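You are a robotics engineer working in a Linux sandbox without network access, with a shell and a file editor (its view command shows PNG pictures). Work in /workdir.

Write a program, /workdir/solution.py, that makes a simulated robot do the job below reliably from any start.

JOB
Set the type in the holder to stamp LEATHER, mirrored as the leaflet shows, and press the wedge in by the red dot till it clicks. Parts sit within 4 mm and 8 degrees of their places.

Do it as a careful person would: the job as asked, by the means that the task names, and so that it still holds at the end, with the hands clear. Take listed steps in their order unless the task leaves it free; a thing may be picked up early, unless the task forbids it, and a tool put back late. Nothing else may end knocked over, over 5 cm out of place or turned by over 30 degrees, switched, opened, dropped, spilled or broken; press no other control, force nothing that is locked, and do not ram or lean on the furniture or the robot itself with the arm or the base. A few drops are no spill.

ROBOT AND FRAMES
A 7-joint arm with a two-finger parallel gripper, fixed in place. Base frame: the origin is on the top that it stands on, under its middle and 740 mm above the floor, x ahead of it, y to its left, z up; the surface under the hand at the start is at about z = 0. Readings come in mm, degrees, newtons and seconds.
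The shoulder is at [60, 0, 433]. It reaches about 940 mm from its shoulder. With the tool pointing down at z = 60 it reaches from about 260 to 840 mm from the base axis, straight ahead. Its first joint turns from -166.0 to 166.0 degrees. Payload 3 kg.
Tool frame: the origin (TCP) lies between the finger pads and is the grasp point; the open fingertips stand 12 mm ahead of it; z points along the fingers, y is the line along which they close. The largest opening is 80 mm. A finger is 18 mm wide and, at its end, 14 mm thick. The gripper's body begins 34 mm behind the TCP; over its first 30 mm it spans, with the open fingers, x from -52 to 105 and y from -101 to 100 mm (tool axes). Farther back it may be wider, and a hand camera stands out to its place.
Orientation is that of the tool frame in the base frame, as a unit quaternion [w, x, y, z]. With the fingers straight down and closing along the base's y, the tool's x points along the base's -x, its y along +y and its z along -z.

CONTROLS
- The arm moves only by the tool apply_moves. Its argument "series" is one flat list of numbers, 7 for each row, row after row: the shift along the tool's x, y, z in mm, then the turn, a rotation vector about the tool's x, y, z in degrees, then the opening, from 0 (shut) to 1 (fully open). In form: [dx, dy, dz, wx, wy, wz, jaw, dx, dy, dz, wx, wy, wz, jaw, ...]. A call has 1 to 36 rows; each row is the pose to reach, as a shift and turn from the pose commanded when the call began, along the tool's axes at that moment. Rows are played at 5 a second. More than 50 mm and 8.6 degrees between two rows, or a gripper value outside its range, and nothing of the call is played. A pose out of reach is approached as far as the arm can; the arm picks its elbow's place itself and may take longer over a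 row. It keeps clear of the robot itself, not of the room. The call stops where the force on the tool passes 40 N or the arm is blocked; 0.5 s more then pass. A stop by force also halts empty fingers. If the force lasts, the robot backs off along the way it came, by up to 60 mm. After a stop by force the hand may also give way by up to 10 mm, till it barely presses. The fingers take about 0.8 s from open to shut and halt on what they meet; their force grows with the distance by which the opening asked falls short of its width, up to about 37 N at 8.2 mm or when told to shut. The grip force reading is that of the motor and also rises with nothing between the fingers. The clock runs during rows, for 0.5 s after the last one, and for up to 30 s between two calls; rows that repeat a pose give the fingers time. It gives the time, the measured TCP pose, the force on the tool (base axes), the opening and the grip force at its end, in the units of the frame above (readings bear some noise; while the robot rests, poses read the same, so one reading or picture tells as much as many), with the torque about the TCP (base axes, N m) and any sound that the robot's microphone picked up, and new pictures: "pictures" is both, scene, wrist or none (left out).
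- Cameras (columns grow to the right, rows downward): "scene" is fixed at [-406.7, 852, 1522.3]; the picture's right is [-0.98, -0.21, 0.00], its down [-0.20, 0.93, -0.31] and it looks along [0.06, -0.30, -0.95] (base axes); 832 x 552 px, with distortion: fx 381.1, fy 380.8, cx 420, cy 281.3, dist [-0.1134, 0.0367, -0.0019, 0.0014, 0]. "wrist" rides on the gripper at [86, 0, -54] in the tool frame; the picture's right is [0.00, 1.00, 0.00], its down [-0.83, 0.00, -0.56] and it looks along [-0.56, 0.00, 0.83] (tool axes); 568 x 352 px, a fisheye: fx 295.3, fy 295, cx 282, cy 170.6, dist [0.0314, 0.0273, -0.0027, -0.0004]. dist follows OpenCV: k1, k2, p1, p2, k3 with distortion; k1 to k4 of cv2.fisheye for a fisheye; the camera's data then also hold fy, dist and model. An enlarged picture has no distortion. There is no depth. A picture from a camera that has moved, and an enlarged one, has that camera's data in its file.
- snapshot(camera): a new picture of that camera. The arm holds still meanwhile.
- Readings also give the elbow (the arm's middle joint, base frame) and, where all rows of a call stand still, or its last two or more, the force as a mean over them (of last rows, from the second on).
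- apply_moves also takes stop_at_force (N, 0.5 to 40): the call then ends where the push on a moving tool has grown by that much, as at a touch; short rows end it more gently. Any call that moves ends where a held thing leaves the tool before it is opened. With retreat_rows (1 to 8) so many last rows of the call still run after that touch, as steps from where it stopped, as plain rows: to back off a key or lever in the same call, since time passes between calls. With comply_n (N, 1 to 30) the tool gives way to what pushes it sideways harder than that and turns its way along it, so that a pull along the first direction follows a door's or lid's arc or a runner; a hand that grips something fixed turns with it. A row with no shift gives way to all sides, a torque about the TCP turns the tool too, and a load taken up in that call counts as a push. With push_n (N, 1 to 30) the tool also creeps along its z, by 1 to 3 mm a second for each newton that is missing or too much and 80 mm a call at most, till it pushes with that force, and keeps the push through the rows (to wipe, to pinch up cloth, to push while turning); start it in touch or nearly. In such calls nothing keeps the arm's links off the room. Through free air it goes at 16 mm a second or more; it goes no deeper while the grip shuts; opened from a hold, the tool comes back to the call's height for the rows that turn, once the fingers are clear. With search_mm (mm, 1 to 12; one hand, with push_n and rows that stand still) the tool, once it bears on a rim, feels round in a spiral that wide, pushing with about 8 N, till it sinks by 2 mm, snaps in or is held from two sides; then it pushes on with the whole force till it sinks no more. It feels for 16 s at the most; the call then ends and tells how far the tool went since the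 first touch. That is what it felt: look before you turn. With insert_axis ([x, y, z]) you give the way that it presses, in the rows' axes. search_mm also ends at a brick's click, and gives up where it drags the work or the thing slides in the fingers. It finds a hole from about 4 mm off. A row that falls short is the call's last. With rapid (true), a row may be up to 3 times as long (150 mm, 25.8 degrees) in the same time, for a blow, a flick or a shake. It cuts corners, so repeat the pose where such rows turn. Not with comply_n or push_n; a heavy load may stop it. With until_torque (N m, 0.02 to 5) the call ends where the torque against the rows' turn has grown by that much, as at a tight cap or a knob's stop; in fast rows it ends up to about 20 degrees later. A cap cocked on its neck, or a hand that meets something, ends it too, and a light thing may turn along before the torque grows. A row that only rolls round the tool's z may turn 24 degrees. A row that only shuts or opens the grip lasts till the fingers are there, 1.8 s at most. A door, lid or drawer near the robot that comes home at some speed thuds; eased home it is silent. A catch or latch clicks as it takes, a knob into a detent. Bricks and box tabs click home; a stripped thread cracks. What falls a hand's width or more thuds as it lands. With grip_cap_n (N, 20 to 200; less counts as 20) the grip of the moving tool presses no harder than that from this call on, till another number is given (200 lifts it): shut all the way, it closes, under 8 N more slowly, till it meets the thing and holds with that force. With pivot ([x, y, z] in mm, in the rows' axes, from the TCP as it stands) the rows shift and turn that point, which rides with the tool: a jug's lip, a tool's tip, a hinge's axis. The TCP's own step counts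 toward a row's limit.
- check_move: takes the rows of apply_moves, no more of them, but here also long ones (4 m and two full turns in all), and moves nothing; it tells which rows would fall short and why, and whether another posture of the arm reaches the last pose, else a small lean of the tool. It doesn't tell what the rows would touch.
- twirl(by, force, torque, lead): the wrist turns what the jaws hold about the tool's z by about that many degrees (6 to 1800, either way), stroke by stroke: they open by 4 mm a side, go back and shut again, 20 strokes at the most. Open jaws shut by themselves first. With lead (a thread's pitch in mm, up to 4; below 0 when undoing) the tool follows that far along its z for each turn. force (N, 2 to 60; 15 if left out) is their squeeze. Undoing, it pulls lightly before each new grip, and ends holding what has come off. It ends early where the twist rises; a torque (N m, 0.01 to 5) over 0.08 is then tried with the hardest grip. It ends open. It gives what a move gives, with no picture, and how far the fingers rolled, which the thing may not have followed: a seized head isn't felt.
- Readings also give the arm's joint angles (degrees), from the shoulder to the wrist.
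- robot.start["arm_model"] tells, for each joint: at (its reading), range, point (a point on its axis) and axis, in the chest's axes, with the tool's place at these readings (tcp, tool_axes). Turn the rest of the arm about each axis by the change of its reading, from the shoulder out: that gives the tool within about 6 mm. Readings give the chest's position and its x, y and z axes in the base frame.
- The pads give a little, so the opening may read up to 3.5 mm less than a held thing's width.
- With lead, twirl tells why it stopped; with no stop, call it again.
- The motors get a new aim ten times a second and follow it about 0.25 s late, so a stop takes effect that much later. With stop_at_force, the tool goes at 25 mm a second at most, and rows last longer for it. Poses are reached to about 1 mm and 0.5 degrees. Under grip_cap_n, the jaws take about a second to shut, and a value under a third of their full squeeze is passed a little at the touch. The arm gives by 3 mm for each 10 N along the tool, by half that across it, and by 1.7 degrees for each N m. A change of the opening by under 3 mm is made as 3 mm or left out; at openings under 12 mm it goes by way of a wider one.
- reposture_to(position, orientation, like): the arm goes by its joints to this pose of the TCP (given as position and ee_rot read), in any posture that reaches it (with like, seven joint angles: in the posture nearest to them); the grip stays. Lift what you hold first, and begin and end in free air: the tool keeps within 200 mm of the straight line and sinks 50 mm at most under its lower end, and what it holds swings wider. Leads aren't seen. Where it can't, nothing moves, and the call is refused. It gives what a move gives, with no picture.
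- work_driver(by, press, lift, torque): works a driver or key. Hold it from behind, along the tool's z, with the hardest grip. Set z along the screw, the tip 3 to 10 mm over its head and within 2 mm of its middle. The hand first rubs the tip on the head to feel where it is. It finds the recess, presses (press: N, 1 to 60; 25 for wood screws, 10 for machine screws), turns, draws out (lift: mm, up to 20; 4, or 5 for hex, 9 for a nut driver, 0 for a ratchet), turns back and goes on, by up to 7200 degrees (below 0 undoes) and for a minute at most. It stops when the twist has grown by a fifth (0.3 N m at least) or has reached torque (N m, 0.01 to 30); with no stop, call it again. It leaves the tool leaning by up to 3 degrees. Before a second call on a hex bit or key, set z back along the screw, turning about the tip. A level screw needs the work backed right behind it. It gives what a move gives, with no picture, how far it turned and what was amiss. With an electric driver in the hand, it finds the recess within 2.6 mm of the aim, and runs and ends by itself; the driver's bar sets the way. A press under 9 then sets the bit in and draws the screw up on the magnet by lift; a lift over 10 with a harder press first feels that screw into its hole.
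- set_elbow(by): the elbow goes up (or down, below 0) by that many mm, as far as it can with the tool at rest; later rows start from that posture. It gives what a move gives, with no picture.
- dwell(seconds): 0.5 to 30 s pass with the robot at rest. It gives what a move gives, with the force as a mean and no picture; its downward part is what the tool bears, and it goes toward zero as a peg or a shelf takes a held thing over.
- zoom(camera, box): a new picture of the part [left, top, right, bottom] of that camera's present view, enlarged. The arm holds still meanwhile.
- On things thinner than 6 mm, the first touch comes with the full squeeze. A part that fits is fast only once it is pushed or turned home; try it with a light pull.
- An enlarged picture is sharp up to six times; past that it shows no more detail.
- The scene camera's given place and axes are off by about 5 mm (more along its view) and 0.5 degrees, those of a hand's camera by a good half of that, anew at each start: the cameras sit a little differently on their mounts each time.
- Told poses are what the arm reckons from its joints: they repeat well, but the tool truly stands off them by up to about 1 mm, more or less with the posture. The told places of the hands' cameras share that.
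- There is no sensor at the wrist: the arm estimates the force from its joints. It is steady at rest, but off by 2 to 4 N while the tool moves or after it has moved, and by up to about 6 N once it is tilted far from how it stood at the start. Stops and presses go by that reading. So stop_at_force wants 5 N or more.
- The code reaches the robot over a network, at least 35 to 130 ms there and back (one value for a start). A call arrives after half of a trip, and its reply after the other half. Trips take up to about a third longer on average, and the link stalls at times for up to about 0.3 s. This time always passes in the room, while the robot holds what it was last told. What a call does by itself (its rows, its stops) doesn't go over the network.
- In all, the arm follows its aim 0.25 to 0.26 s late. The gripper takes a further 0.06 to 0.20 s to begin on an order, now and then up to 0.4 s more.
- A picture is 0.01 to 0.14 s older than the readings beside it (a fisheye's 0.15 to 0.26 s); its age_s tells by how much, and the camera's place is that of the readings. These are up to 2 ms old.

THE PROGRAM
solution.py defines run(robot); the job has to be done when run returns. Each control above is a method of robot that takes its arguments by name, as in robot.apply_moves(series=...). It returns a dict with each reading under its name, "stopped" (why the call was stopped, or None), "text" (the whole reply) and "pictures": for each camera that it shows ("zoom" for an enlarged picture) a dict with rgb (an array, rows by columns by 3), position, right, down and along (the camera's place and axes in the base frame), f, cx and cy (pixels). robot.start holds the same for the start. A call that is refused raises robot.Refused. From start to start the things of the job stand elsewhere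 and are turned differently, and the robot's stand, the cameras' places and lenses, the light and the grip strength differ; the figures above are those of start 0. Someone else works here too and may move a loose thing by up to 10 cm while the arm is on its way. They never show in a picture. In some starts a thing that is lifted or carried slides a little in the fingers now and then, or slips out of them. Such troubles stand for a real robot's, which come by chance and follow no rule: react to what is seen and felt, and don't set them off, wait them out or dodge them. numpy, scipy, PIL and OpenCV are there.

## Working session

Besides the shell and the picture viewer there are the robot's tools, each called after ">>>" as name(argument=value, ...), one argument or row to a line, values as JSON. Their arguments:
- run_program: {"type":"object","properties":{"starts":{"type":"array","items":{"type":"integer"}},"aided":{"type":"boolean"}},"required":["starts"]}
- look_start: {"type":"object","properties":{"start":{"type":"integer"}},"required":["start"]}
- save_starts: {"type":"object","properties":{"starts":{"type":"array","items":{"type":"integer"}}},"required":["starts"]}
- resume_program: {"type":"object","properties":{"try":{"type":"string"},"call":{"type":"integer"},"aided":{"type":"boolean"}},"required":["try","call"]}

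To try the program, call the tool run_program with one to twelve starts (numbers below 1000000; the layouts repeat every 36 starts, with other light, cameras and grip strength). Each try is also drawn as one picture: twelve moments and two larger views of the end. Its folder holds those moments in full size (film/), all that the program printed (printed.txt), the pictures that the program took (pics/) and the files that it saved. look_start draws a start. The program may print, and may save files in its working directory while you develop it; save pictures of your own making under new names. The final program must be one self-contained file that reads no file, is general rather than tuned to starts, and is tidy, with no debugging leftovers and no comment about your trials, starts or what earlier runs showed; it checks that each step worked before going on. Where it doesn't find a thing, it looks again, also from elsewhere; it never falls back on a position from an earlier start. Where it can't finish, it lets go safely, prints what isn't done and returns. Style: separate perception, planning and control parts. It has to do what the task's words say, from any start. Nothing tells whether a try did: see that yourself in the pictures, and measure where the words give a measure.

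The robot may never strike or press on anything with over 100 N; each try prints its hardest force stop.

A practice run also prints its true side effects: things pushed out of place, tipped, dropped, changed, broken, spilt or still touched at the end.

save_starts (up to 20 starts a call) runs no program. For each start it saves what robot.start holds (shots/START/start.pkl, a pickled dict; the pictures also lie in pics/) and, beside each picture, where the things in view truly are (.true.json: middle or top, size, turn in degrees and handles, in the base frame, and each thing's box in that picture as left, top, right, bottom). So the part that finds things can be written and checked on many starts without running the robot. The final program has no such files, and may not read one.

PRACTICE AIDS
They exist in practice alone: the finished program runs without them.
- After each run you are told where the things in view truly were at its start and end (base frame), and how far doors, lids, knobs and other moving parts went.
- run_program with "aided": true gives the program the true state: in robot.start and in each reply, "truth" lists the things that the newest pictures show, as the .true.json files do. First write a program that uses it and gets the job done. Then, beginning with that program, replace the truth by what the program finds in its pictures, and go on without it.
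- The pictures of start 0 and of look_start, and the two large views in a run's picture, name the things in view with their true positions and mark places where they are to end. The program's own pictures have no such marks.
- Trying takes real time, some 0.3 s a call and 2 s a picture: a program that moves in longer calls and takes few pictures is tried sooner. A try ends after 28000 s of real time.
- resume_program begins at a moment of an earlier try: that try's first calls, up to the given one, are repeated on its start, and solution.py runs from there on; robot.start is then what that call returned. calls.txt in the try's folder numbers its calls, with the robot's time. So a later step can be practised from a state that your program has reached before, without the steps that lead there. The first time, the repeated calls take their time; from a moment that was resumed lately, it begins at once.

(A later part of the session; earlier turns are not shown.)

View /workdir/pics/ends_044.png

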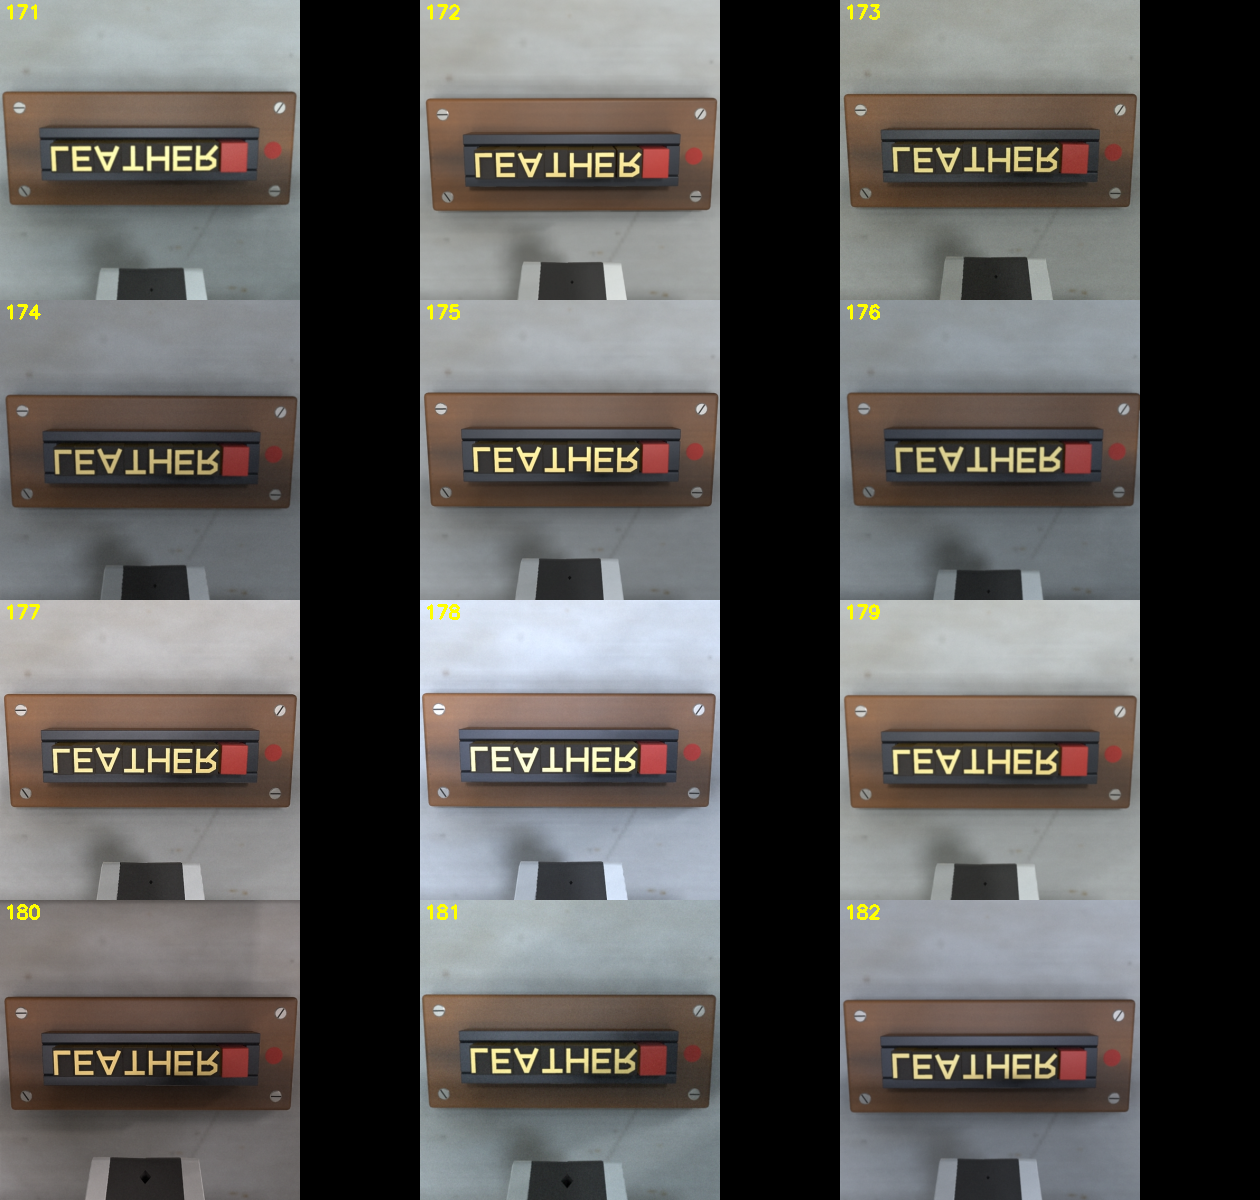

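View /workdir/pics/leaflet.png

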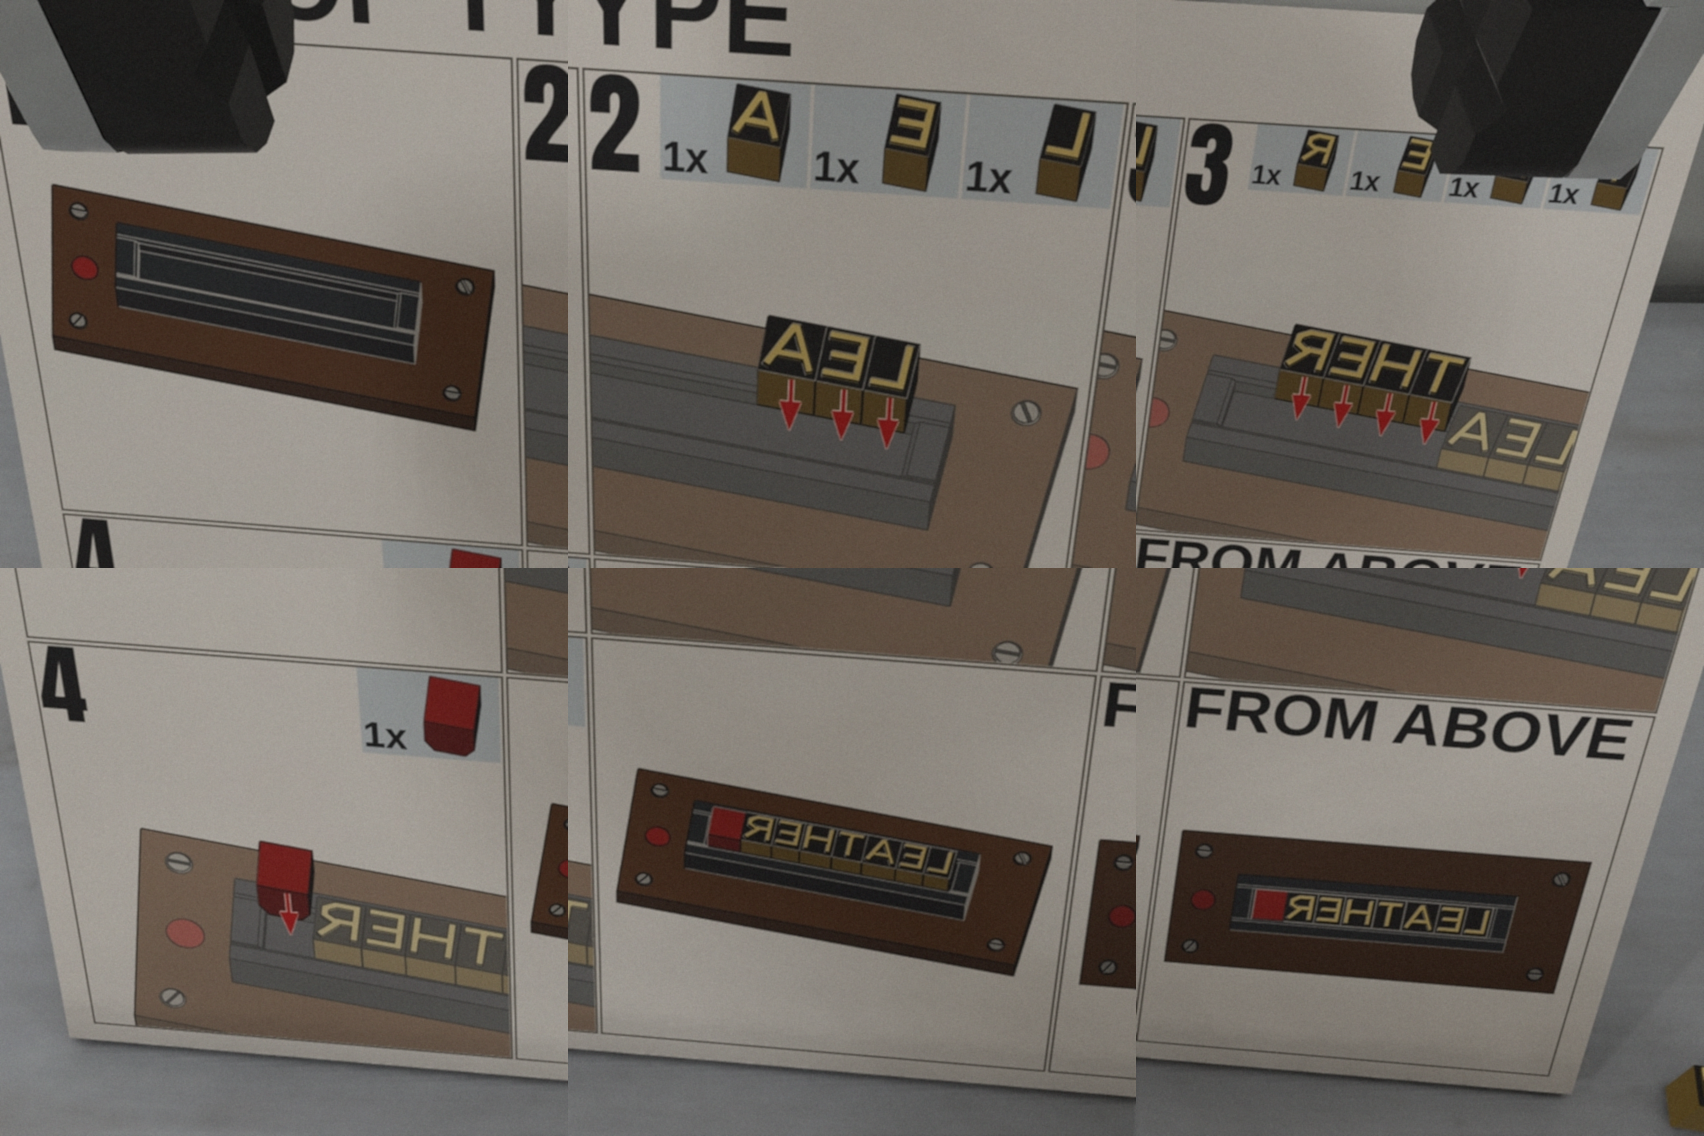

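```bash
cd /workdir && cat src/00_base.py src/30_control.py
```

```text
"""Set a line of brass type in its holder and lock it with the wedge.

The file has five parts: geometry and models, perception, planning, control and the job itself.
Lengths are in mm and angles in degrees; a pose is a 4 x 4 matrix in the base frame.
"""
import contextlib
import copy
import functools
import itertools
from dataclasses import dataclass, field, replace

import cv2
import numpy as np
from scipy import ndimage
from scipy.optimize import least_squares, minimize
from scipy.sparse.csgraph import dijkstra
from scipy.spatial import ConvexHull
from scipy.spatial.transform import Rotation

WEDGE = "wedge"
UNREAD = "unread type"
LINE = [*"LEATHER", WEDGE]


class Setback(Exception):
    """A step did not work, but a fresh look and another attempt may still do it."""


class Slipped(Setback):
    """The held part has left the fingers."""


class Bumped(Setback):
    """The arm has met something on its way."""


class Blocked(Setback):
    """The held part does not go into the channel."""


class Refusal(Setback):
    """The robot has refused a move; nothing has moved."""


class OutOfReach(Setback):
    """The arm has fallen short of a pose."""


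class GiveUp(Exception):
    """The job cannot be finished."""


# ======================================================================================
# Geometry and models
# ======================================================================================

AXES = np.r_[np.eye(3), -np.eye(3)]
UP = AXES[2]


def pose(rotation=None, position=(0, 0, 0)):
    matrix = np.eye(4)
    if rotation is not None:
        matrix[:3, :3] = rotation
    matrix[:3, 3] = position
    return matrix


def shift(x=0.0, y=0.0, z=0.0):
    return pose(position=(x, y, z))


def turn(axis, degrees):
    return pose(Rotation.from_euler(axis, degrees, degrees=True).as_matrix())


def flat_pose(x, y, yaw, z=0.0):
    return shift(x, y, z) @ turn("z", yaw)


def from_vector(six):
    """The pose that a shift and a rotation vector describe."""
    return pose(Rotation.from_rotvec(six[3:], degrees=True).as_matrix(), six[:3])


def to_vector(matrix):
    return np.r_[matrix[:3, 3], Rotation.from_matrix(matrix[:3, :3]).as_rotvec(degrees=True)]


def inverse(matrix):
    return pose(matrix[:3, :3].T, -matrix[:3, :3].T @ matrix[:3, 3])


def carry(matrix, points):
    """Points given in a pose's frame, in the frame that the pose is given in."""
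    return np.asarray(points, float) @ matrix[:3, :3].T + matrix[:3, 3]


def heading(vector):
    return np.degrees(np.arctan2(vector[1], vector[0]))


def wrap(degrees):
    return (degrees + 180.0) % 360.0 - 180.0


def gap_between(first, second):
    """How far two poses lie apart: (mm, degrees)."""
    six = to_vector(inverse(first) @ second)
    return np.linalg.norm(six[:3]), np.linalg.norm(six[3:])


def box_corners(low, high):
    return np.array(list(itertools.product(*zip(low, high))), float)


def tool_pose(position, yaw, tilt=0.0):
    """Fingers down and the hand camera facing along yaw; a positive tilt raises the camera."""
    return shift(*position) @ turn("z", yaw) @ turn("y", 180.0 + tilt)


# The holder: origin on the table under its middle, x from the red dot to the line's first letter.
PLATE_HALF = (99.0, 40.0)
PLATE_TOP = 14.0
SCREWS = np.array([(x, y, 14.3) for x in (-88.0, 88.0) for y in (-29.0, 29.0)])
SCREW_RADIUS = 4.0
DOT = np.array([-85.0, 0.0, 14.3])
RAIL_HALF = (69.0, 17.0)
RAIL_TOP = 33.0
CHANNEL_HALF = (59.5, 9.5)
CHANNEL_FLOOR = 24.0

# A part: origin in the middle of its foot, x along the line, y towards the top of its letter.
DEPTH = 18.0
BODY_HEIGHT = 21.0
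FACE_HEIGHT = 23.0
WEDGE_FOOT = 10.0
WEDGE_TAPER = 6.0
WIDTHS = {"L": 12.5, "E": 13.5, "A": 16.5, "T": 14.5, "H": 15.5, "R": 15.0,
          "F": 13.0, "P": 14.0, "K": 16.0, WEDGE: 16.0, UNREAD: 14.5}

# The letters as they are cast, mirrored: the middle lines of their strokes.
STROKE = 2.4
GLYPHS = {
    "L": [[(3.85, 7.4), (3.85, -6.2), (-5.05, -6.2)]],
    "E": [[(-5.55, 6.2), (4.35, 6.2), (4.35, -6.2), (-5.55, -6.2)], [(4.35, 0), (-4.3, 0)]],
    "A": [[(-6.25, -7.25), (-0.45, 6.5), (0.45, 6.5), (6.25, -7.25)], [(-4.2, -2.8), (4.2, -2.8)]],
    "T": [[(-6.05, 6.2), (6.05, 6.2)], [(0, 6.2), (0, -7.4)]],
    "H": [[(-5.35, 7.4), (-5.35, -7.4)], [(5.35, 7.4), (5.35, -7.4)], [(-5.35, 0), (5.35, 0)]],
    "R": [[(5.1, -7.4), (5.1, 6.2), (-1.4, 6.2), (-4.5, 4.3), (-4.5, 1.5), (-1.4, -0.35), (5.1, -0.35)],
          [(-0.4, -0.35), (-5.7, -6.9)]],
    "F": [[(-5.3, 6.2), (4.1, 6.2), (4.1, -7.4)], [(4.1, 0), (-4.05, 0)]],
    "P": [[(4.6, -7.4), (4.6, 6.2), (-1.7, 6.2), (-4.55, 4.3), (-4.55, 1.3), (-1.7, -0.6), (4.6, -0.6)]],
    "K": [[(5.6, 7.4), (5.6, -7.4)], [(5.6, -0.7), (-5.8, 6.85)], [(1.7, 1.5), (-6.3, -7.0)]],
}

# The leaflet: origin on the table under the middle of its front edge, y towards its back.
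BOARD_HALF = 210.0
BOARD_LENGTH = 303.0
BOARD_LEAN = 29.0
LEAFLET_DEPTH = 193.0
DRAWINGS = [  # shade and outline on the board
    (0.25, [(-186, 236), (-72, 222), (-78, 178), (-192, 192)]),
    (0.25, [(-55, 103), (61, 88), (55, 42), (-61, 57)]),
    (0.25, [(74, 91), (196, 91), (196, 40), (74, 40)]),
    (0.55, [(-65, 217), (63, 202), (55, 143), (-65, 143)]),
    (0.55, [(68, 217), (199, 200), (199, 143), (68, 143)]),
    (0.55, [(-177, 84), (-68, 70), (-68, 8), (-190, 8)]),
]
BOARD = turn("x", 90.0 - BOARD_LEAN)
WIDE_BERTH, NARROW_BERTH = 10.0, 1.0  # how far the hand keeps from it as a rule, and at the least

# The deck of the robot's own stand, which overhangs the table.
STAND = ((-195.0, -129.0, 70.0), (149.0, 214.0, 100.0))

# The hand, in the tool frame.
FINGER_TIP = 12.0
FINGER_HALF = 9.0
FINGER_THICKNESS = 14.0
FULL_OPENING = 80.0
HAND_CAMERA = shift(86, 0, -54) @ turn("y", -34.1)


@dataclass(eq=False)
class Part:
    """A piece of type or the wedge.

    Of a part that is not yet measured only the place is known; the pose of a doubtful one is a best guess.
    """
    name: str
    pose: np.ndarray
    width: float
    measured: bool = True
    doubtful: bool = False

    @property
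    def size(self):
        return np.array([self.width, DEPTH, BODY_HEIGHT if self.name == WEDGE else FACE_HEIGHT])

    @property
    def centre(self):
        return carry(self.pose, (0, 0, self.size[2] / 2))

    @property
    def up(self):
        """The part's own axis that points most nearly upward."""
        return AXES[np.argmax(AXES @ self.pose[2, :3])]

    @property
    def upright(self):
        return self.measured and not self.doubtful and self.pose[2, 2] > 0.95

    @property
    def bounds(self):
        """Two opposite corners of a box that holds the part, in its own frame."""
        half = self.size / 2 if self.measured else np.array([14.0, 14.0, 12.0])
        return (0, 0, self.size[2] / 2) - half, (0, 0, self.size[2] / 2) + half

    @property
    def corners(self):
        return carry(self.pose, box_corners(*self.bounds))

    @property
    def bottom(self):
        return self.corners[:, 2].min()

    @property
    def outline(self):
        """The corners of the part's true shape, in its own frame."""
        low, high = self.bounds
        if self.name != WEDGE or not self.measured:
            return box_corners(low, high)
        foot = box_corners((-WEDGE_FOOT / 2, low[1], 0), (WEDGE_FOOT / 2, high[1], 0))[::2]
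        return np.r_[foot, box_corners(low + (0, 0, WEDGE_TAPER), high)]

    def moved(self, new_pose):
        return Part(self.name, new_pose, self.width)

    def resting(self, up, x, y, yaw, ground=0.0):
        """The part at rest with this axis of its own upward and its centre over x, y."""
        across = np.roll(np.abs(up), 1)
        laid = pose([across, np.cross(up, across), up]) @ shift(z=-self.size[2] / 2)
        return self.moved(flat_pose(x, y, yaw, ground + np.abs(up) @ self.size / 2) @ laid)


def unmeasured(name, centre):
    """A part of which only the colour and the rough place are known."""
    name = WEDGE if name == WEDGE else UNREAD
    part = Part(name, np.eye(4), WIDTHS[name], measured=False)
    return replace(part, pose=shift(*centre - part.centre))


def place_in_line(index):
    """Where along the channel the part of this index stands when the line is closed up."""
    widths = [WIDTHS[name] for name in LINE]
    return CHANNEL_HALF[0] - sum(widths[:index]) - widths[index] / 2


def set_part(holder, index):
    """The part of this index as it is to stand in the holder."""
    return Part(LINE[index], holder @ shift(place_in_line(index), 0, CHANNEL_FLOOR), WIDTHS[LINE[index]])


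def apart(first, second):
    return np.linalg.norm(first.centre - second.centre)


@dataclass
class Bench:
    """What is known of the work place."""
    holder: np.ndarray = None
    leaflet: np.ndarray = None
    berth: float = WIDE_BERTH
    loose: list = field(default_factory=list)
    line: list = field(default_factory=list)
    table_points: list = field(default_factory=list)

    def ground(self, points):
        """The height of the table or the holder at these places."""
        away = np.abs(carry(inverse(self.holder), points)[..., :2])
        return np.select([(away < half).all(-1) for half in (CHANNEL_HALF, RAIL_HALF, PLATE_HALF)],
                         [CHANNEL_FLOOR, RAIL_TOP, PLATE_TOP], 0.0)

    def relief(self, points, parts):
        """The same, with those of the parts that stand upright."""
        heights = self.ground(points)
        for part in filter(lambda part: part.upright, parts):
            covered = (np.abs(carry(inverse(part.pose), points)[..., :2]) < part.size[:2] / 2).all(-1)
            heights[covered] = part.bottom + BODY_HEIGHT
        return heights

    def swap(self, old, new):
        """Replace what is known of a loose part; either may be None."""
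        self.loose = [part for part in self.loose if part is not old] + [new] * (new is not None)
        return new


# ======================================================================================
# Control
# ======================================================================================

class Arm:
    """Moves, grip and pictures. A move that does not end as asked raises a Setback."""

    ROW_TURN = 7.0
    MOST_ROWS = 36

    def __init__(self, robot):
        self.robot, self.reading = robot, robot.start
        self.commanded, self.opening = self.pose, FULL_OPENING
        self.held_width, self.clicked, self.at_rest = None, False, True
        self.mount, self.white = np.eye(4), 0.0
        self.first_views = {camera: View(picture) for camera, picture in robot.start["pictures"].items()}
        self.camera_in_tool = inverse(self.pose) @ self.first_views["wrist"].told

    @property
    def pose(self):
        return pose(Rotation.from_quat(np.roll(self.reading["ee_rot"], -1)).as_matrix(), self.reading["position"])

    @property
    def joints(self):
        return np.array(self.reading["joint angles"], float)

    @property
    def width(self):
        return self.reading["gripper_width"]

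    def _call(self, control, **arguments):
        try:
            self.reading = getattr(self.robot, control)(**arguments)
        except self.robot.Refused as refusal:
            raise Refusal(f"the robot refused a move: {refusal}") from refusal
        self.at_rest = control == "dwell"
        heard = [line for line in self.reading["text"].splitlines() if line.startswith("heard")]
        self.clicked |= any("snap" in line or "click" in line for line in heard)
        if self.held_width and (self.width < self.held_width - 8 or "left the tool" in self.reading["text"]):
            self.held_width, self.commanded = None, self.pose
            raise Slipped("the part slipped out of the fingers")
        return self.reading["stopped"]

    def _rows(self, target, step):
        way = to_vector(inverse(self.commanded) @ target)
        count = max(1, np.linalg.norm(way[:3]) / step, np.linalg.norm(way[3:]) / self.ROW_TURN)
        count = min(int(np.ceil(count)), self.MOST_ROWS)
        return [float(value) for row in range(1, count + 1)
                for value in (*way * row / count, self.opening / FULL_OPENING)]

    def move(self, target, step=25.0, touch=None):
        """Go straight to the pose. With touch (N), stop at a contact and tell whether there was one."""
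        start, guard = self.commanded, {"stop_at_force": touch} if touch else {}
        stopped = self._call("apply_moves", series=self._rows(target, step), **guard)
        if not stopped and ("out of reach" not in self.reading["text"] or max(gap_between(self.pose, target)) < 2):
            self.commanded = target
            return False
        self.commanded = self.pose
        if "on the row's line" in self.reading["text"]:
            way = to_vector(inverse(start) @ target)
            gone = to_vector(inverse(start) @ self.pose)[:3] @ way[:3] / max(way[:3] @ way[:3], 1e-6)
            self.commanded = start @ from_vector(way * np.clip(gone, 0, 1))
        if touch and stopped and "force" in stopped:
            return True
        raise self._failure(stopped or "a pose was out of reach")

    @staticmethod
    def _failure(reason):
        return (OutOfReach if "out of reach" in reason or "the robot's body" in reason else Bumped)(reason)

    def swing(self, target, joints):
        """Go by the joints to the pose, in the posture nearest to the given one."""
        orientation = np.roll(Rotation.from_matrix(target[:3, :3]).as_quat(), 1)
        stopped = self._call("reposture_to", position=target[:3, 3].tolist(), orientation=orientation.tolist(),
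                             like=joints.tolist())
        self.commanded = self.pose if stopped else target
        if stopped:
            raise self._failure(stopped)

    def set_opening(self, opening):
        if abs(opening - self.opening) > 0.5:
            self.opening, self.held_width = opening, None
            row = [0.0] * 6 + [opening / FULL_OPENING]
            self._call("apply_moves", series=row + row)

    def grip(self):
        """Shut the fingers; tell whether something is between them."""
        self.set_opening(0.0)
        self.held_width = self.width if self.width > 8 else None
        return self.held_width is not None

    def settle(self):
        """Wait till the arm is at rest, so that the delayed pictures belong to the pose that is read."""
        if not self.at_rest:
            self._call("dwell", seconds=0.5)

    def _view(self, picture, camera):
        return View(picture, self.mount, self.white) if camera == "wrist" else View(picture)

    def look(self, camera="wrist"):
        self.settle()
        return self._view(self.robot.snapshot(camera=camera)["pictures"][camera], camera)

    def zoom(self, points, camera="wrist"):
        """An enlarged picture of these points, or None if the camera does not face them."""
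        self.settle()
        aim = copy.copy(self.first_views[camera])
        if camera == "wrist":
            aim.camera = self.pose @ self.camera_in_tool @ self.mount
        box = aim.box_around(points)
        return box and self._view(self.robot.zoom(camera=camera, box=box)["pictures"]["zoom"], camera)
```

>>> run_program(
  starts=[183,184,185,186,187,188,189,190,191,192,193,194],
)

```text
start 183: the program ran to its end; ended at 493 s after 309 calls; force stops 0; side effects: none; picture: runs/045_start183/film.png
truly, at the start (base frame, mm): letter l type middle [184.0, 418.0, 12.0], turned -44.0 degrees; letter e type middle [337.0, 284.0, 12.0], turned 73.0 degrees; letter a type middle [611.0, 299.0, 12.0], turned -70.0 degrees; letter t type middle [386.0, 330.0, 12.0], turned 135.0 degrees; letter h type middle [815.0, 134.0, 12.0], turned 154.0 degrees; letter e type middle [507.0, 135.0, 12.0], turned -160.0 degrees; letter r type middle [229.0, 326.0, 12.0], turned -15.0 degrees; locking wedge middle [791.0, 315.0, 8.0], turned 143.0 degrees; letter f type middle [225.0, 225.0, 12.0], turned -3.0 degrees; stamp leaflet middle [606.0, 505.0, 133.0], turned 11.0 degrees; letter p type middle [655.0, 295.0, 12.0], turned 5.0 degrees
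truly, at the end (base frame, mm): letter l type middle [528.0, 245.0, 36.0], turned 0.0 degrees; letter e type middle [515.0, 245.0, 36.0], turned 0.0 degrees; letter a type middle [500.0, 245.0, 36.0], turned 0.0 degrees; letter t type middle [485.0, 245.0, 36.0], turned 0.0 degrees; letter h type middle [470.0, 245.0, 36.0], turned -180.0 degrees; letter e type middle [455.0, 245.0, 36.0], turned 0.0 degrees; letter r type middle [441.0, 245.0, 36.0], turned 0.0 degrees; locking wedge middle [424.0, 245.0, 35.0], turned 180.0 degrees; letter p type middle [655.0, 295.0, 12.0], turned 5.0 degrees; stamp leaflet middle [606.0, 505.0, 133.0], turned 11.0 degrees; letter f type middle [225.0, 225.0, 12.0], turned -3.0 degrees; letter k type middle [725.0, 225.0, 12.0], turned -6.0 degrees
Done: the line is set for LEATHER, mirrored, and the wedge has clicked.

start 184: the program ran to its end; ended at 365 s after 264 calls; force stops 0; side effects: none; picture: runs/045_start184/film.png
truly, at the start (base frame, mm): letter l type middle [283.0, 300.0, 12.0], turned 38.0 degrees; letter e type middle [322.0, 391.0, 12.0], turned 160.0 degrees; letter a type middle [617.0, 280.0, 12.0], turned -87.0 degrees; letter t type middle [456.0, 355.0, 12.0], turned 171.0 degrees; letter h type middle [740.0, 37.0, 12.0], turned -162.0 degrees; letter e type middle [558.0, 46.0, 12.0], turned 8.0 degrees; letter r type middle [163.0, 344.0, 12.0], turned -20.0 degrees; locking wedge middle [691.0, 135.0, 8.0], turned 105.0 degrees
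truly, at the end (base frame, mm): letter l type middle [528.0, 245.0, 36.0], turned 0.0 degrees; letter e type middle [515.0, 245.0, 36.0], turned 0.0 degrees; letter a type middle [500.0, 245.0, 36.0], turned 0.0 degrees; letter t type middle [485.0, 245.0, 36.0], turned 0.0 degrees; letter h type middle [470.0, 245.0, 36.0], turned 180.0 degrees; letter e type middle [455.0, 245.0, 36.0], turned 0.0 degrees; letter r type middle [441.0, 245.0, 36.0], turned 0.0 degrees; locking wedge middle [424.0, 245.0, 35.0], turned 1.0 degrees; letter p type middle [655.0, 295.0, 12.0], turned 5.0 degrees; stamp leaflet middle [587.0, 527.0, 133.0], turned -11.0 degrees; letter k type middle [725.0, 225.0, 12.0], turned -6.0 degrees; letter f type middle [225.0, 225.0, 12.0], turned -3.0 degrees
Done: the line is set for LEATHER, mirrored, and the wedge has clicked.

start 185: the program ran to its end; ended at 455 s after 297 calls; force stops 0; side effects: none; picture: runs/045_start185/film.png
truly, at the start (base frame, mm): letter l type middle [166.0, 383.0, 12.0], turned 22.0 degrees; letter e type middle [282.0, 301.0, 12.0], turned 151.0 degrees; letter a type middle [833.0, 257.0, 12.0], turned -25.0 degrees; letter t type middle [270.0, 130.0, 12.0], turned 153.0 degrees; letter h type middle [720.0, 316.0, 12.0], turned 152.0 degrees; letter e type middle [640.0, 157.0, 12.0], turned 5.0 degrees; letter r type middle [232.0, 275.0, 12.0], turned -140.0 degrees; locking wedge middle [763.0, 332.0, 8.0], turned 84.0 degrees; stamp leaflet middle [440.0, 472.0, 133.0], turned -3.0 degrees; letter f type middle [225.0, 225.0, 12.0], turned -3.0 degrees
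truly, at the end (base frame, mm): letter l type middle [528.0, 245.0, 36.0], turned 0.0 degrees; letter e type middle [515.0, 245.0, 36.0], turned 0.0 degrees; letter a type middle [500.0, 245.0, 36.0], turned 0.0 degrees; letter t type middle [485.0, 245.0, 36.0], turned 0.0 degrees; letter h type middle [470.0, 245.0, 36.0], turned -180.0 degrees; letter e type middle [455.0, 245.0, 36.0], turned 0.0 degrees; letter r type middle [441.0, 245.0, 36.0], turned 0.0 degrees; locking wedge middle [424.0, 245.0, 35.0], turned 0.0 degrees; stamp leaflet middle [440.0, 472.0, 133.0], turned -3.0 degrees; letter p type middle [655.0, 295.0, 12.0], turned 5.0 degrees; letter k type middle [725.0, 225.0, 12.0], turned -6.0 degrees; letter f type middle [225.0, 225.0, 12.0], turned -3.0 degrees
Done: the line is set for LEATHER, mirrored, and the wedge has clicked.

start 186: the program ran to its end; ended at 530 s after 326 calls; force stops 0; side effects: none; picture: runs/045_start186/film.png
truly, at the start (base frame, mm): letter l type middle [428.0, 75.0, 12.0], turned 100.0 degrees; letter e type middle [408.0, -58.0, 12.0], turned 163.0 degrees; letter a type middle [655.0, -315.0, 12.0], turned 114.0 degrees; letter t type middle [345.0, -108.0, 12.0], turned -9.0 degrees; letter h type middle [711.0, -315.0, 12.0], turned -103.0 degrees; letter e type middle [449.0, -242.0, 12.0], turned -12.0 degrees; letter r type middle [345.0, 82.0, 12.0], turned -78.0 degrees; locking wedge middle [705.0, -204.0, 8.0], turned -108.0 degrees; letter f type middle [318.0, 0.0, 12.0], turned -48.0 degrees; stamp leaflet middle [775.0, -58.0, 133.0], turned -38.0 degrees
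truly, at the end (base frame, mm): letter l type middle [547.0, -200.0, 36.0], turned -45.0 degrees; letter e type middle [537.0, -191.0, 36.0], turned -45.0 degrees; letter a type middle [527.0, -180.0, 36.0], turned -45.0 degrees; letter t type middle [516.0, -170.0, 36.0], turned -45.0 degrees; letter h type middle [506.0, -159.0, 36.0], turned -45.0 degrees; letter e type middle [495.0, -148.0, 36.0], turned -45.0 degrees; letter r type middle [485.0, -138.0, 36.0], turned -45.0 degrees; locking wedge middle [473.0, -126.0, 35.0], turned 135.0 degrees; letter p type middle [672.0, -255.0, 12.0], turned -40.0 degrees; stamp leaflet middle [775.0, -58.0, 133.0], turned -38.0 degrees; letter f type middle [318.0, 0.0, 12.0], turned -48.0 degrees; letter k type middle [672.0, -354.0, 12.0], turned -51.0 degrees
Trying again: the L was not gripped as planned.
Done: the line is set for LEATHER, mirrored, and the wedge has clicked.

start 187: the program ran to its end; ended at 484 s after 316 calls; force stops 0; side effects: none; picture: runs/045_start187/film.png
truly, at the start (base frame, mm): letter l type middle [256.0, 82.0, 12.0], turned 62.0 degrees; letter e type middle [399.0, -76.0, 12.0], turned -77.0 degrees; letter a type middle [787.0, -296.0, 12.0], turned 115.0 degrees; letter t type middle [469.0, 61.0, 12.0], turned 55.0 degrees; letter h type middle [513.0, -500.0, 12.0], turned -173.0 degrees; letter e type middle [658.0, -202.0, 12.0], turned -161.0 degrees; letter r type middle [340.0, 37.0, 12.0], turned -131.0 degrees; locking wedge middle [592.0, -345.0, 8.0], turned -126.0 degrees; letter p type middle [672.0, -254.0, 12.0], turned -40.0 degrees; letter k type middle [672.0, -353.0, 12.0], turned -51.0 degrees; letter f type middle [318.0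, 0.0, 12.0], turned -48.0 degrees; stamp leaflet middle [685.0, 66.0, 133.0], turned -47.0 degrees
truly, at the end (base frame, mm): letter l type middle [547.0, -200.0, 36.0], turned -45.0 degrees; letter e type middle [495.0, -148.0, 36.0], turned -45.0 degrees; letter a type middle [527.0, -180.0, 36.0], turned -45.0 degrees; letter t type middle [516.0, -169.0, 36.0], turned -45.0 degrees; letter h type middle [505.0, -159.0, 36.0], turned 135.0 degrees; letter e type middle [537.0, -191.0, 36.0], turned -45.0 degrees; letter r type middle [485.0, -139.0, 36.0], turned -45.0 degrees; locking wedge middle [473.0, -126.0, 35.0], turned -45.0 degrees; letter p type middle [672.0, -254.0, 12.0], turned -40.0 degrees; stamp leaflet middle [685.0, 66.0, 133.0], turned -47.0 degrees; letter f type middle [318.0, 0.0, 12.0], turned -48.0 degrees; letter k type middle [672.0, -353.0, 12.0], turned -51.0 degrees
Trying again: the way to the A is no longer free.
Done: the line is set for LEATHER, mirrored, and the wedge has clicked.

start 188: the program ran to its end; ended at 434 s after 295 calls; force stops 0; side effects: none; picture: runs/045_start188/film.png
truly, at the start (base frame, mm): letter l type middle [464.0, 14.0, 12.0], turned -165.0 degrees; letter e type middle [437.0, -42.0, 12.0], turned 60.0 degrees; letter a type middle [695.0, -307.0, 12.0], turned 41.0 degrees; letter t type middle [412.0, -185.0, 12.0], turned -87.0 degrees; letter h type middle [604.0, -470.0, 12.0], turned -49.0 degrees; letter e type middle [665.0, -199.0, 12.0], turned 136.0 degrees; letter r type middle [260.0, 110.0, 12.0], turned 37.0 degrees; locking wedge middle [666.0, -466.0, 8.0], turned -77.0 degrees; stamp leaflet middle [633.0, 86.0, 133.0], turned -31.0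 degrees; letter f type middle [318.0, 0.0, 12.0], turned -48.0 degrees
truly, at the end (base frame, mm): letter l type middle [547.0, -200.0, 36.0], turned -45.0 degrees; letter e type middle [495.0, -149.0, 36.0], turned -45.0 degrees; letter a type middle [527.0, -180.0, 36.0], turned -45.0 degrees; letter t type middle [516.0, -169.0, 36.0], turned -45.0 degrees; letter h type middle [505.0, -159.0, 36.0], turned -45.0 degrees; letter e type middle [538.0, -191.0, 36.0], turned -45.0 degrees; letter r type middle [485.0, -138.0, 36.0], turned -44.0 degrees; locking wedge middle [473.0, -126.0, 35.0], turned -45.0 degrees; letter p type middle [672.0, -254.0, 12.0], turned -40.0 degrees; stamp leaflet middle [633.0, 86.0, 133.0], turned -31.0 degrees; letter f type middle [318.0, 0.0, 12.0], turned -48.0 degrees; letter k type middle [672.0, -353.0, 12.0], turned -51.0 degrees
Trying again: the L does not lie as it did.
Done: the line is set for LEATHER, mirrored, and the wedge has clicked.

start 189: the program ran to its end; ended at 651 s after 417 calls; force stops 0; side effects: none; picture: runs/045_start189/film.png
truly, at the start (base frame, mm): letter l type middle [362.0, 63.0, 12.0], turned 130.0 degrees; letter e type middle [461.0, -69.0, 12.0], turned 133.0 degrees; letter a type middle [609.0, -456.0, 12.0], turned 78.0 degrees; letter t type middle [370.0, 6.0, 12.0], turned -55.0 degrees; letter h type middle [727.0, -478.0, 12.0], turned -25.0 degrees; letter e type middle [652.0, -212.0, 12.0], turned -101.0 degrees; letter r type middle [340.0, 114.0, 12.0], turned 148.0 degrees; locking wedge middle [751.0, -330.0, 8.0], turned -73.0 degrees; letter p type middle [601.0, -254.0, 12.0], turned -40.0 degrees; letter k type middle [601.0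, -353.0, 12.0], turned -51.0 degrees
truly, at the end (base frame, mm): letter l type middle [476.0, -200.0, 36.0], turned -45.0 degrees; letter e type middle [467.0, -191.0, 36.0], turned -45.0 degrees; letter a type middle [456.0, -180.0, 36.0], turned -45.0 degrees; letter t type middle [445.0, -169.0, 36.0], turned -45.0 degrees; letter h type middle [435.0, -159.0, 36.0], turned -45.0 degrees; letter e type middle [424.0, -148.0, 36.0], turned -45.0 degrees; letter r type middle [414.0, -139.0, 36.0], turned -45.0 degrees; locking wedge middle [402.0, -126.0, 35.0], turned -45.0 degrees; letter p type middle [601.0, -254.0, 12.0], turned -40.0 degrees; stamp leaflet middle [717.0, -51.0, 133.0], turned -54.0 degrees; letter f type middle [247.0, 0.0, 12.0], turned -48.0 degrees; letter k type middle [601.0, -353.0, 12.0], turned -51.0 degrees
Trying again: the part slipped out of the fingers.
Trying again: the A was not gripped as planned.
Trying again: the part slipped out of the fingers.
Trying again: the part slipped out of the fingers.
Trying again: the part slipped out of the fingers.
Done: the line is set for LEATHER, mirrored, and the wedge has clicked.

start 190: the simulator could not run this start; take another

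start 191: the program ran to its end; ended at 479 s after 320 calls; force stops 0; side effects: none; picture: runs/045_start191/film.png
truly, at the start (base frame, mm): letter l type middle [167.0, -194.0, 12.0], turned -29.0 degrees; letter e type middle [299.0, -201.0, 12.0], turned 75.0 degrees; letter a type middle [650.0, -183.0, 12.0], turned 100.0 degrees; letter t type middle [365.0, -244.0, 12.0], turned -35.0 degrees; letter h type middle [683.0, -338.0, 12.0], turned -76.0 degrees; letter e type middle [574.0, -396.0, 12.0], turned -165.0 degrees; letter r type middle [181.0, -282.0, 12.0], turned 105.0 degrees; locking wedge middle [710.0, -116.0, 8.0], turned -119.0 degrees; letter f type middle [225.0, -175.0, 12.0], turned -3.0 degrees; stamp leaflet middle [483.0, 75.0, 133.0], turned 16.0 degrees; letter p type middle [655.0, -105.0, 12.0], turned 5.0 degrees; letter k type middle [725.0, -175.0, 12.0], turned -6.0 degrees
truly, at the end (base frame, mm): letter l type middle [528.0, -155.0, 36.0], turned 0.0 degrees; letter e type middle [515.0, -155.0, 36.0], turned 0.0 degrees; letter a type middle [500.0, -155.0, 36.0], turned 0.0 degrees; letter t type middle [485.0, -155.0, 36.0], turned 0.0 degrees; letter h type middle [470.0, -155.0, 36.0], turned 0.0 degrees; letter e type middle [455.0, -155.0, 36.0], turned 0.0 degrees; letter r type middle [440.0, -155.0, 36.0], turned 0.0 degrees; locking wedge middle [424.0, -155.0, 35.0], turned 0.0 degrees; stamp leaflet middle [483.0, 75.0, 133.0], turned 16.0 degrees; letter p type middle [655.0, -105.0, 12.0], turned 5.0 degrees; letter k type middle [725.0, -175.0, 12.0], turned -6.0 degrees; letter f type middle [225.0, -175.0, 12.0], turned -3.0 degrees
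Trying again: the part slipped out of the fingers.
Trying again: the part slipped out of the fingers.
Trying again: the part slipped out of the fingers.
Trying again: the E was not gripped as planned.
Done: the line is set for LEATHER, mirrored, and the wedge has clicked.

start 192: the program ran to its end; ended at 498 s after 315 calls; force stops 0; side effects: none; picture: runs/045_start192/film.png
truly, at the start (base frame, mm): letter l type middle [370.0, 75.0, 12.0], turned -136.0 degrees; letter e type middle [444.0, 16.0, 12.0], turned 135.0 degrees; letter a type middle [747.0, -270.0, 12.0], turned -92.0 degrees; letter t type middle [371.0, 13.0, 12.0], turned -139.0 degrees; letter h type middle [790.0, -401.0, 12.0], turned 177.0 degrees; letter e type middle [639.0, -270.0, 12.0], turned -129.0 degrees; letter r type middle [283.0, -19.0, 12.0], turned 105.0 degrees; locking wedge middle [813.0, -307.0, 8.0], turned -152.0 degrees; stamp leaflet middle [725.0, 14.0, 133.0], turned -33.0 degrees; letter f type middle [318.0, 0.0, 12.0], turned -48.0 degrees; letter p type middle [672.0, -255.0, 12.0], turned -40.0 degrees
truly, at the end (base frame, mm): letter l type middle [547.0, -200.0, 36.0], turned -45.0 degrees; letter e type middle [495.0, -149.0, 36.0], turned -45.0 degrees; letter a type middle [527.0, -180.0, 36.0], turned -45.0 degrees; letter t type middle [516.0, -169.0, 36.0], turned -45.0 degrees; letter h type middle [506.0, -159.0, 36.0], turned -45.0 degrees; letter e type middle [538.0, -191.0, 36.0], turned -45.0 degrees; letter r type middle [485.0, -138.0, 36.0], turned -45.0 degrees; locking wedge middle [473.0, -126.0, 35.0], turned -45.0 degrees; letter p type middle [672.0, -255.0, 12.0], turned -40.0 degrees;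 stamp leaflet middle [725.0, 14.0, 133.0], turned -33.0 degrees; letter f type middle [318.0, 0.0, 12.0], turned -48.0 degrees; letter k type middle [672.0, -354.0, 12.0], turned -51.0 degrees
Done: the line is set for LEATHER, mirrored, and the wedge has clicked.

start 193: the program ran to its end; ended at 449 s after 299 calls; force stops 0; side effects: none; picture: runs/045_start193/film.png
truly, at the start (base frame, mm): letter l type middle [162.0, -285.0, 12.0], turned 102.0 degrees; letter e type middle [148.0, -196.0, 12.0], turned 54.0 degrees; letter a type middle [489.0, -589.0, 12.0], turned -94.0 degrees; letter t type middle [213.0, -264.0, 12.0], turned 180.0 degrees; letter h type middle [422.0, -737.0, 12.0], turned 60.0 degrees; letter e type middle [486.0, -529.0, 12.0], turned 78.0 degrees; locking wedge middle [565.0, -408.0, 8.0], turned 146.0 degrees; stamp leaflet middle [395.0, -138.0, 133.0], turned -50.0 degrees; letter p type middle [460.0, -467.0, 12.0], turned -40.0 degrees; letter k type middle [460.0, -566.0, 12.0], turned -51.0 degrees; letter f type middle [106.0, -212.0, 12.0], turned -48.0 degrees
truly, at the end (base frame, mm): letter l type middle [335.0, -412.0, 36.0], turned -45.0 degrees; letter e type middle [283.0, -361.0, 36.0], turned -45.0 degrees; letter a type middle [315.0, -393.0, 36.0], turned -45.0 degrees; letter t type middle [304.0, -381.0, 36.0], turned -45.0 degrees; letter h type middle [293.0, -371.0, 36.0], turned 135.0 degrees; letter e type middle [325.0, -403.0, 36.0], turned -45.0 degrees; letter r type middle [273.0, -350.0, 36.0], turned -45.0 degrees; locking wedge middle [261.0, -339.0, 35.0], turned -45.0 degrees; letter p type middle [460.0, -467.0, 12.0], turned -40.0 degrees; stamp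 leaflet middle [395.0, -138.0, 133.0], turned -50.0 degrees; letter k type middle [460.0, -566.0, 12.0], turned -51.0 degrees; letter f type middle [106.0, -212.0, 12.0], turned -48.0 degrees
Trying again: the way to the A is no longer free.
Done: the line is set for LEATHER, mirrored, and the wedge has clicked.

start 194: the program ran to its end; ended at 390 s after 270 calls; force stops 0; side effects: none; picture: runs/045_start194/film.png
truly, at the start (base frame, mm): letter l type middle [391.0, 43.0, 12.0], turned 167.0 degrees; letter e type middle [349.0, -134.0, 12.0], turned -33.0 degrees; letter a type middle [709.0, -333.0, 12.0], turned -146.0 degrees; letter t type middle [371.0, -45.0, 12.0], turned 15.0 degrees; letter h type middle [651.0, -468.0, 12.0], turned 67.0 degrees; letter e type middle [413.0, -367.0, 12.0], turned -93.0 degrees; letter r type middle [243.0, 48.0, 12.0], turned 3.0 degrees; locking wedge middle [596.0, -325.0, 8.0], turned 11.0 degrees; letter p type middle [672.0, -254.0, 12.0], turned -40.0 degrees; letter f type middle [318.0, 0.0, 12.0], turned -48.0 degrees; letter k type middle [672.0, -353.0, 12.0], turned -51.0 degrees; stamp leaflet middle [766.0, -2.0, 133.0], turned -51.0 degrees
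truly, at the end (base frame, mm): letter l type middle [547.0, -200.0, 36.0], turned -45.0 degrees; letter e type middle [538.0, -191.0, 36.0], turned -45.0 degrees; letter a type middle [527.0, -180.0, 36.0], turned -45.0 degrees; letter t type middle [516.0, -169.0, 36.0], turned -45.0 degrees; letter h type middle [505.0, -159.0, 36.0], turned 135.0 degrees; letter e type middle [495.0, -149.0, 36.0], turned -45.0 degrees; letter r type middle [485.0, -139.0, 36.0], turned -45.0 degrees; locking wedge middle [473.0, -126.0, 35.0], turned -45.0 degrees; letter p type middle [672.0, -254.0, 12.0], turned -40.0 degrees; stamp leaflet middle [766.0, -2.0, 133.0], turned -51.0 degrees; letter f type middle [318.0, 0.0, 12.0], turned -48.0 degrees; letter k type middle [672.0, -353.0, 12.0], turned -51.0 degrees
Trying again: the part slipped out of the fingers.
Done: the line is set for LEATHER, mirrored, and the wedge has clicked.
```

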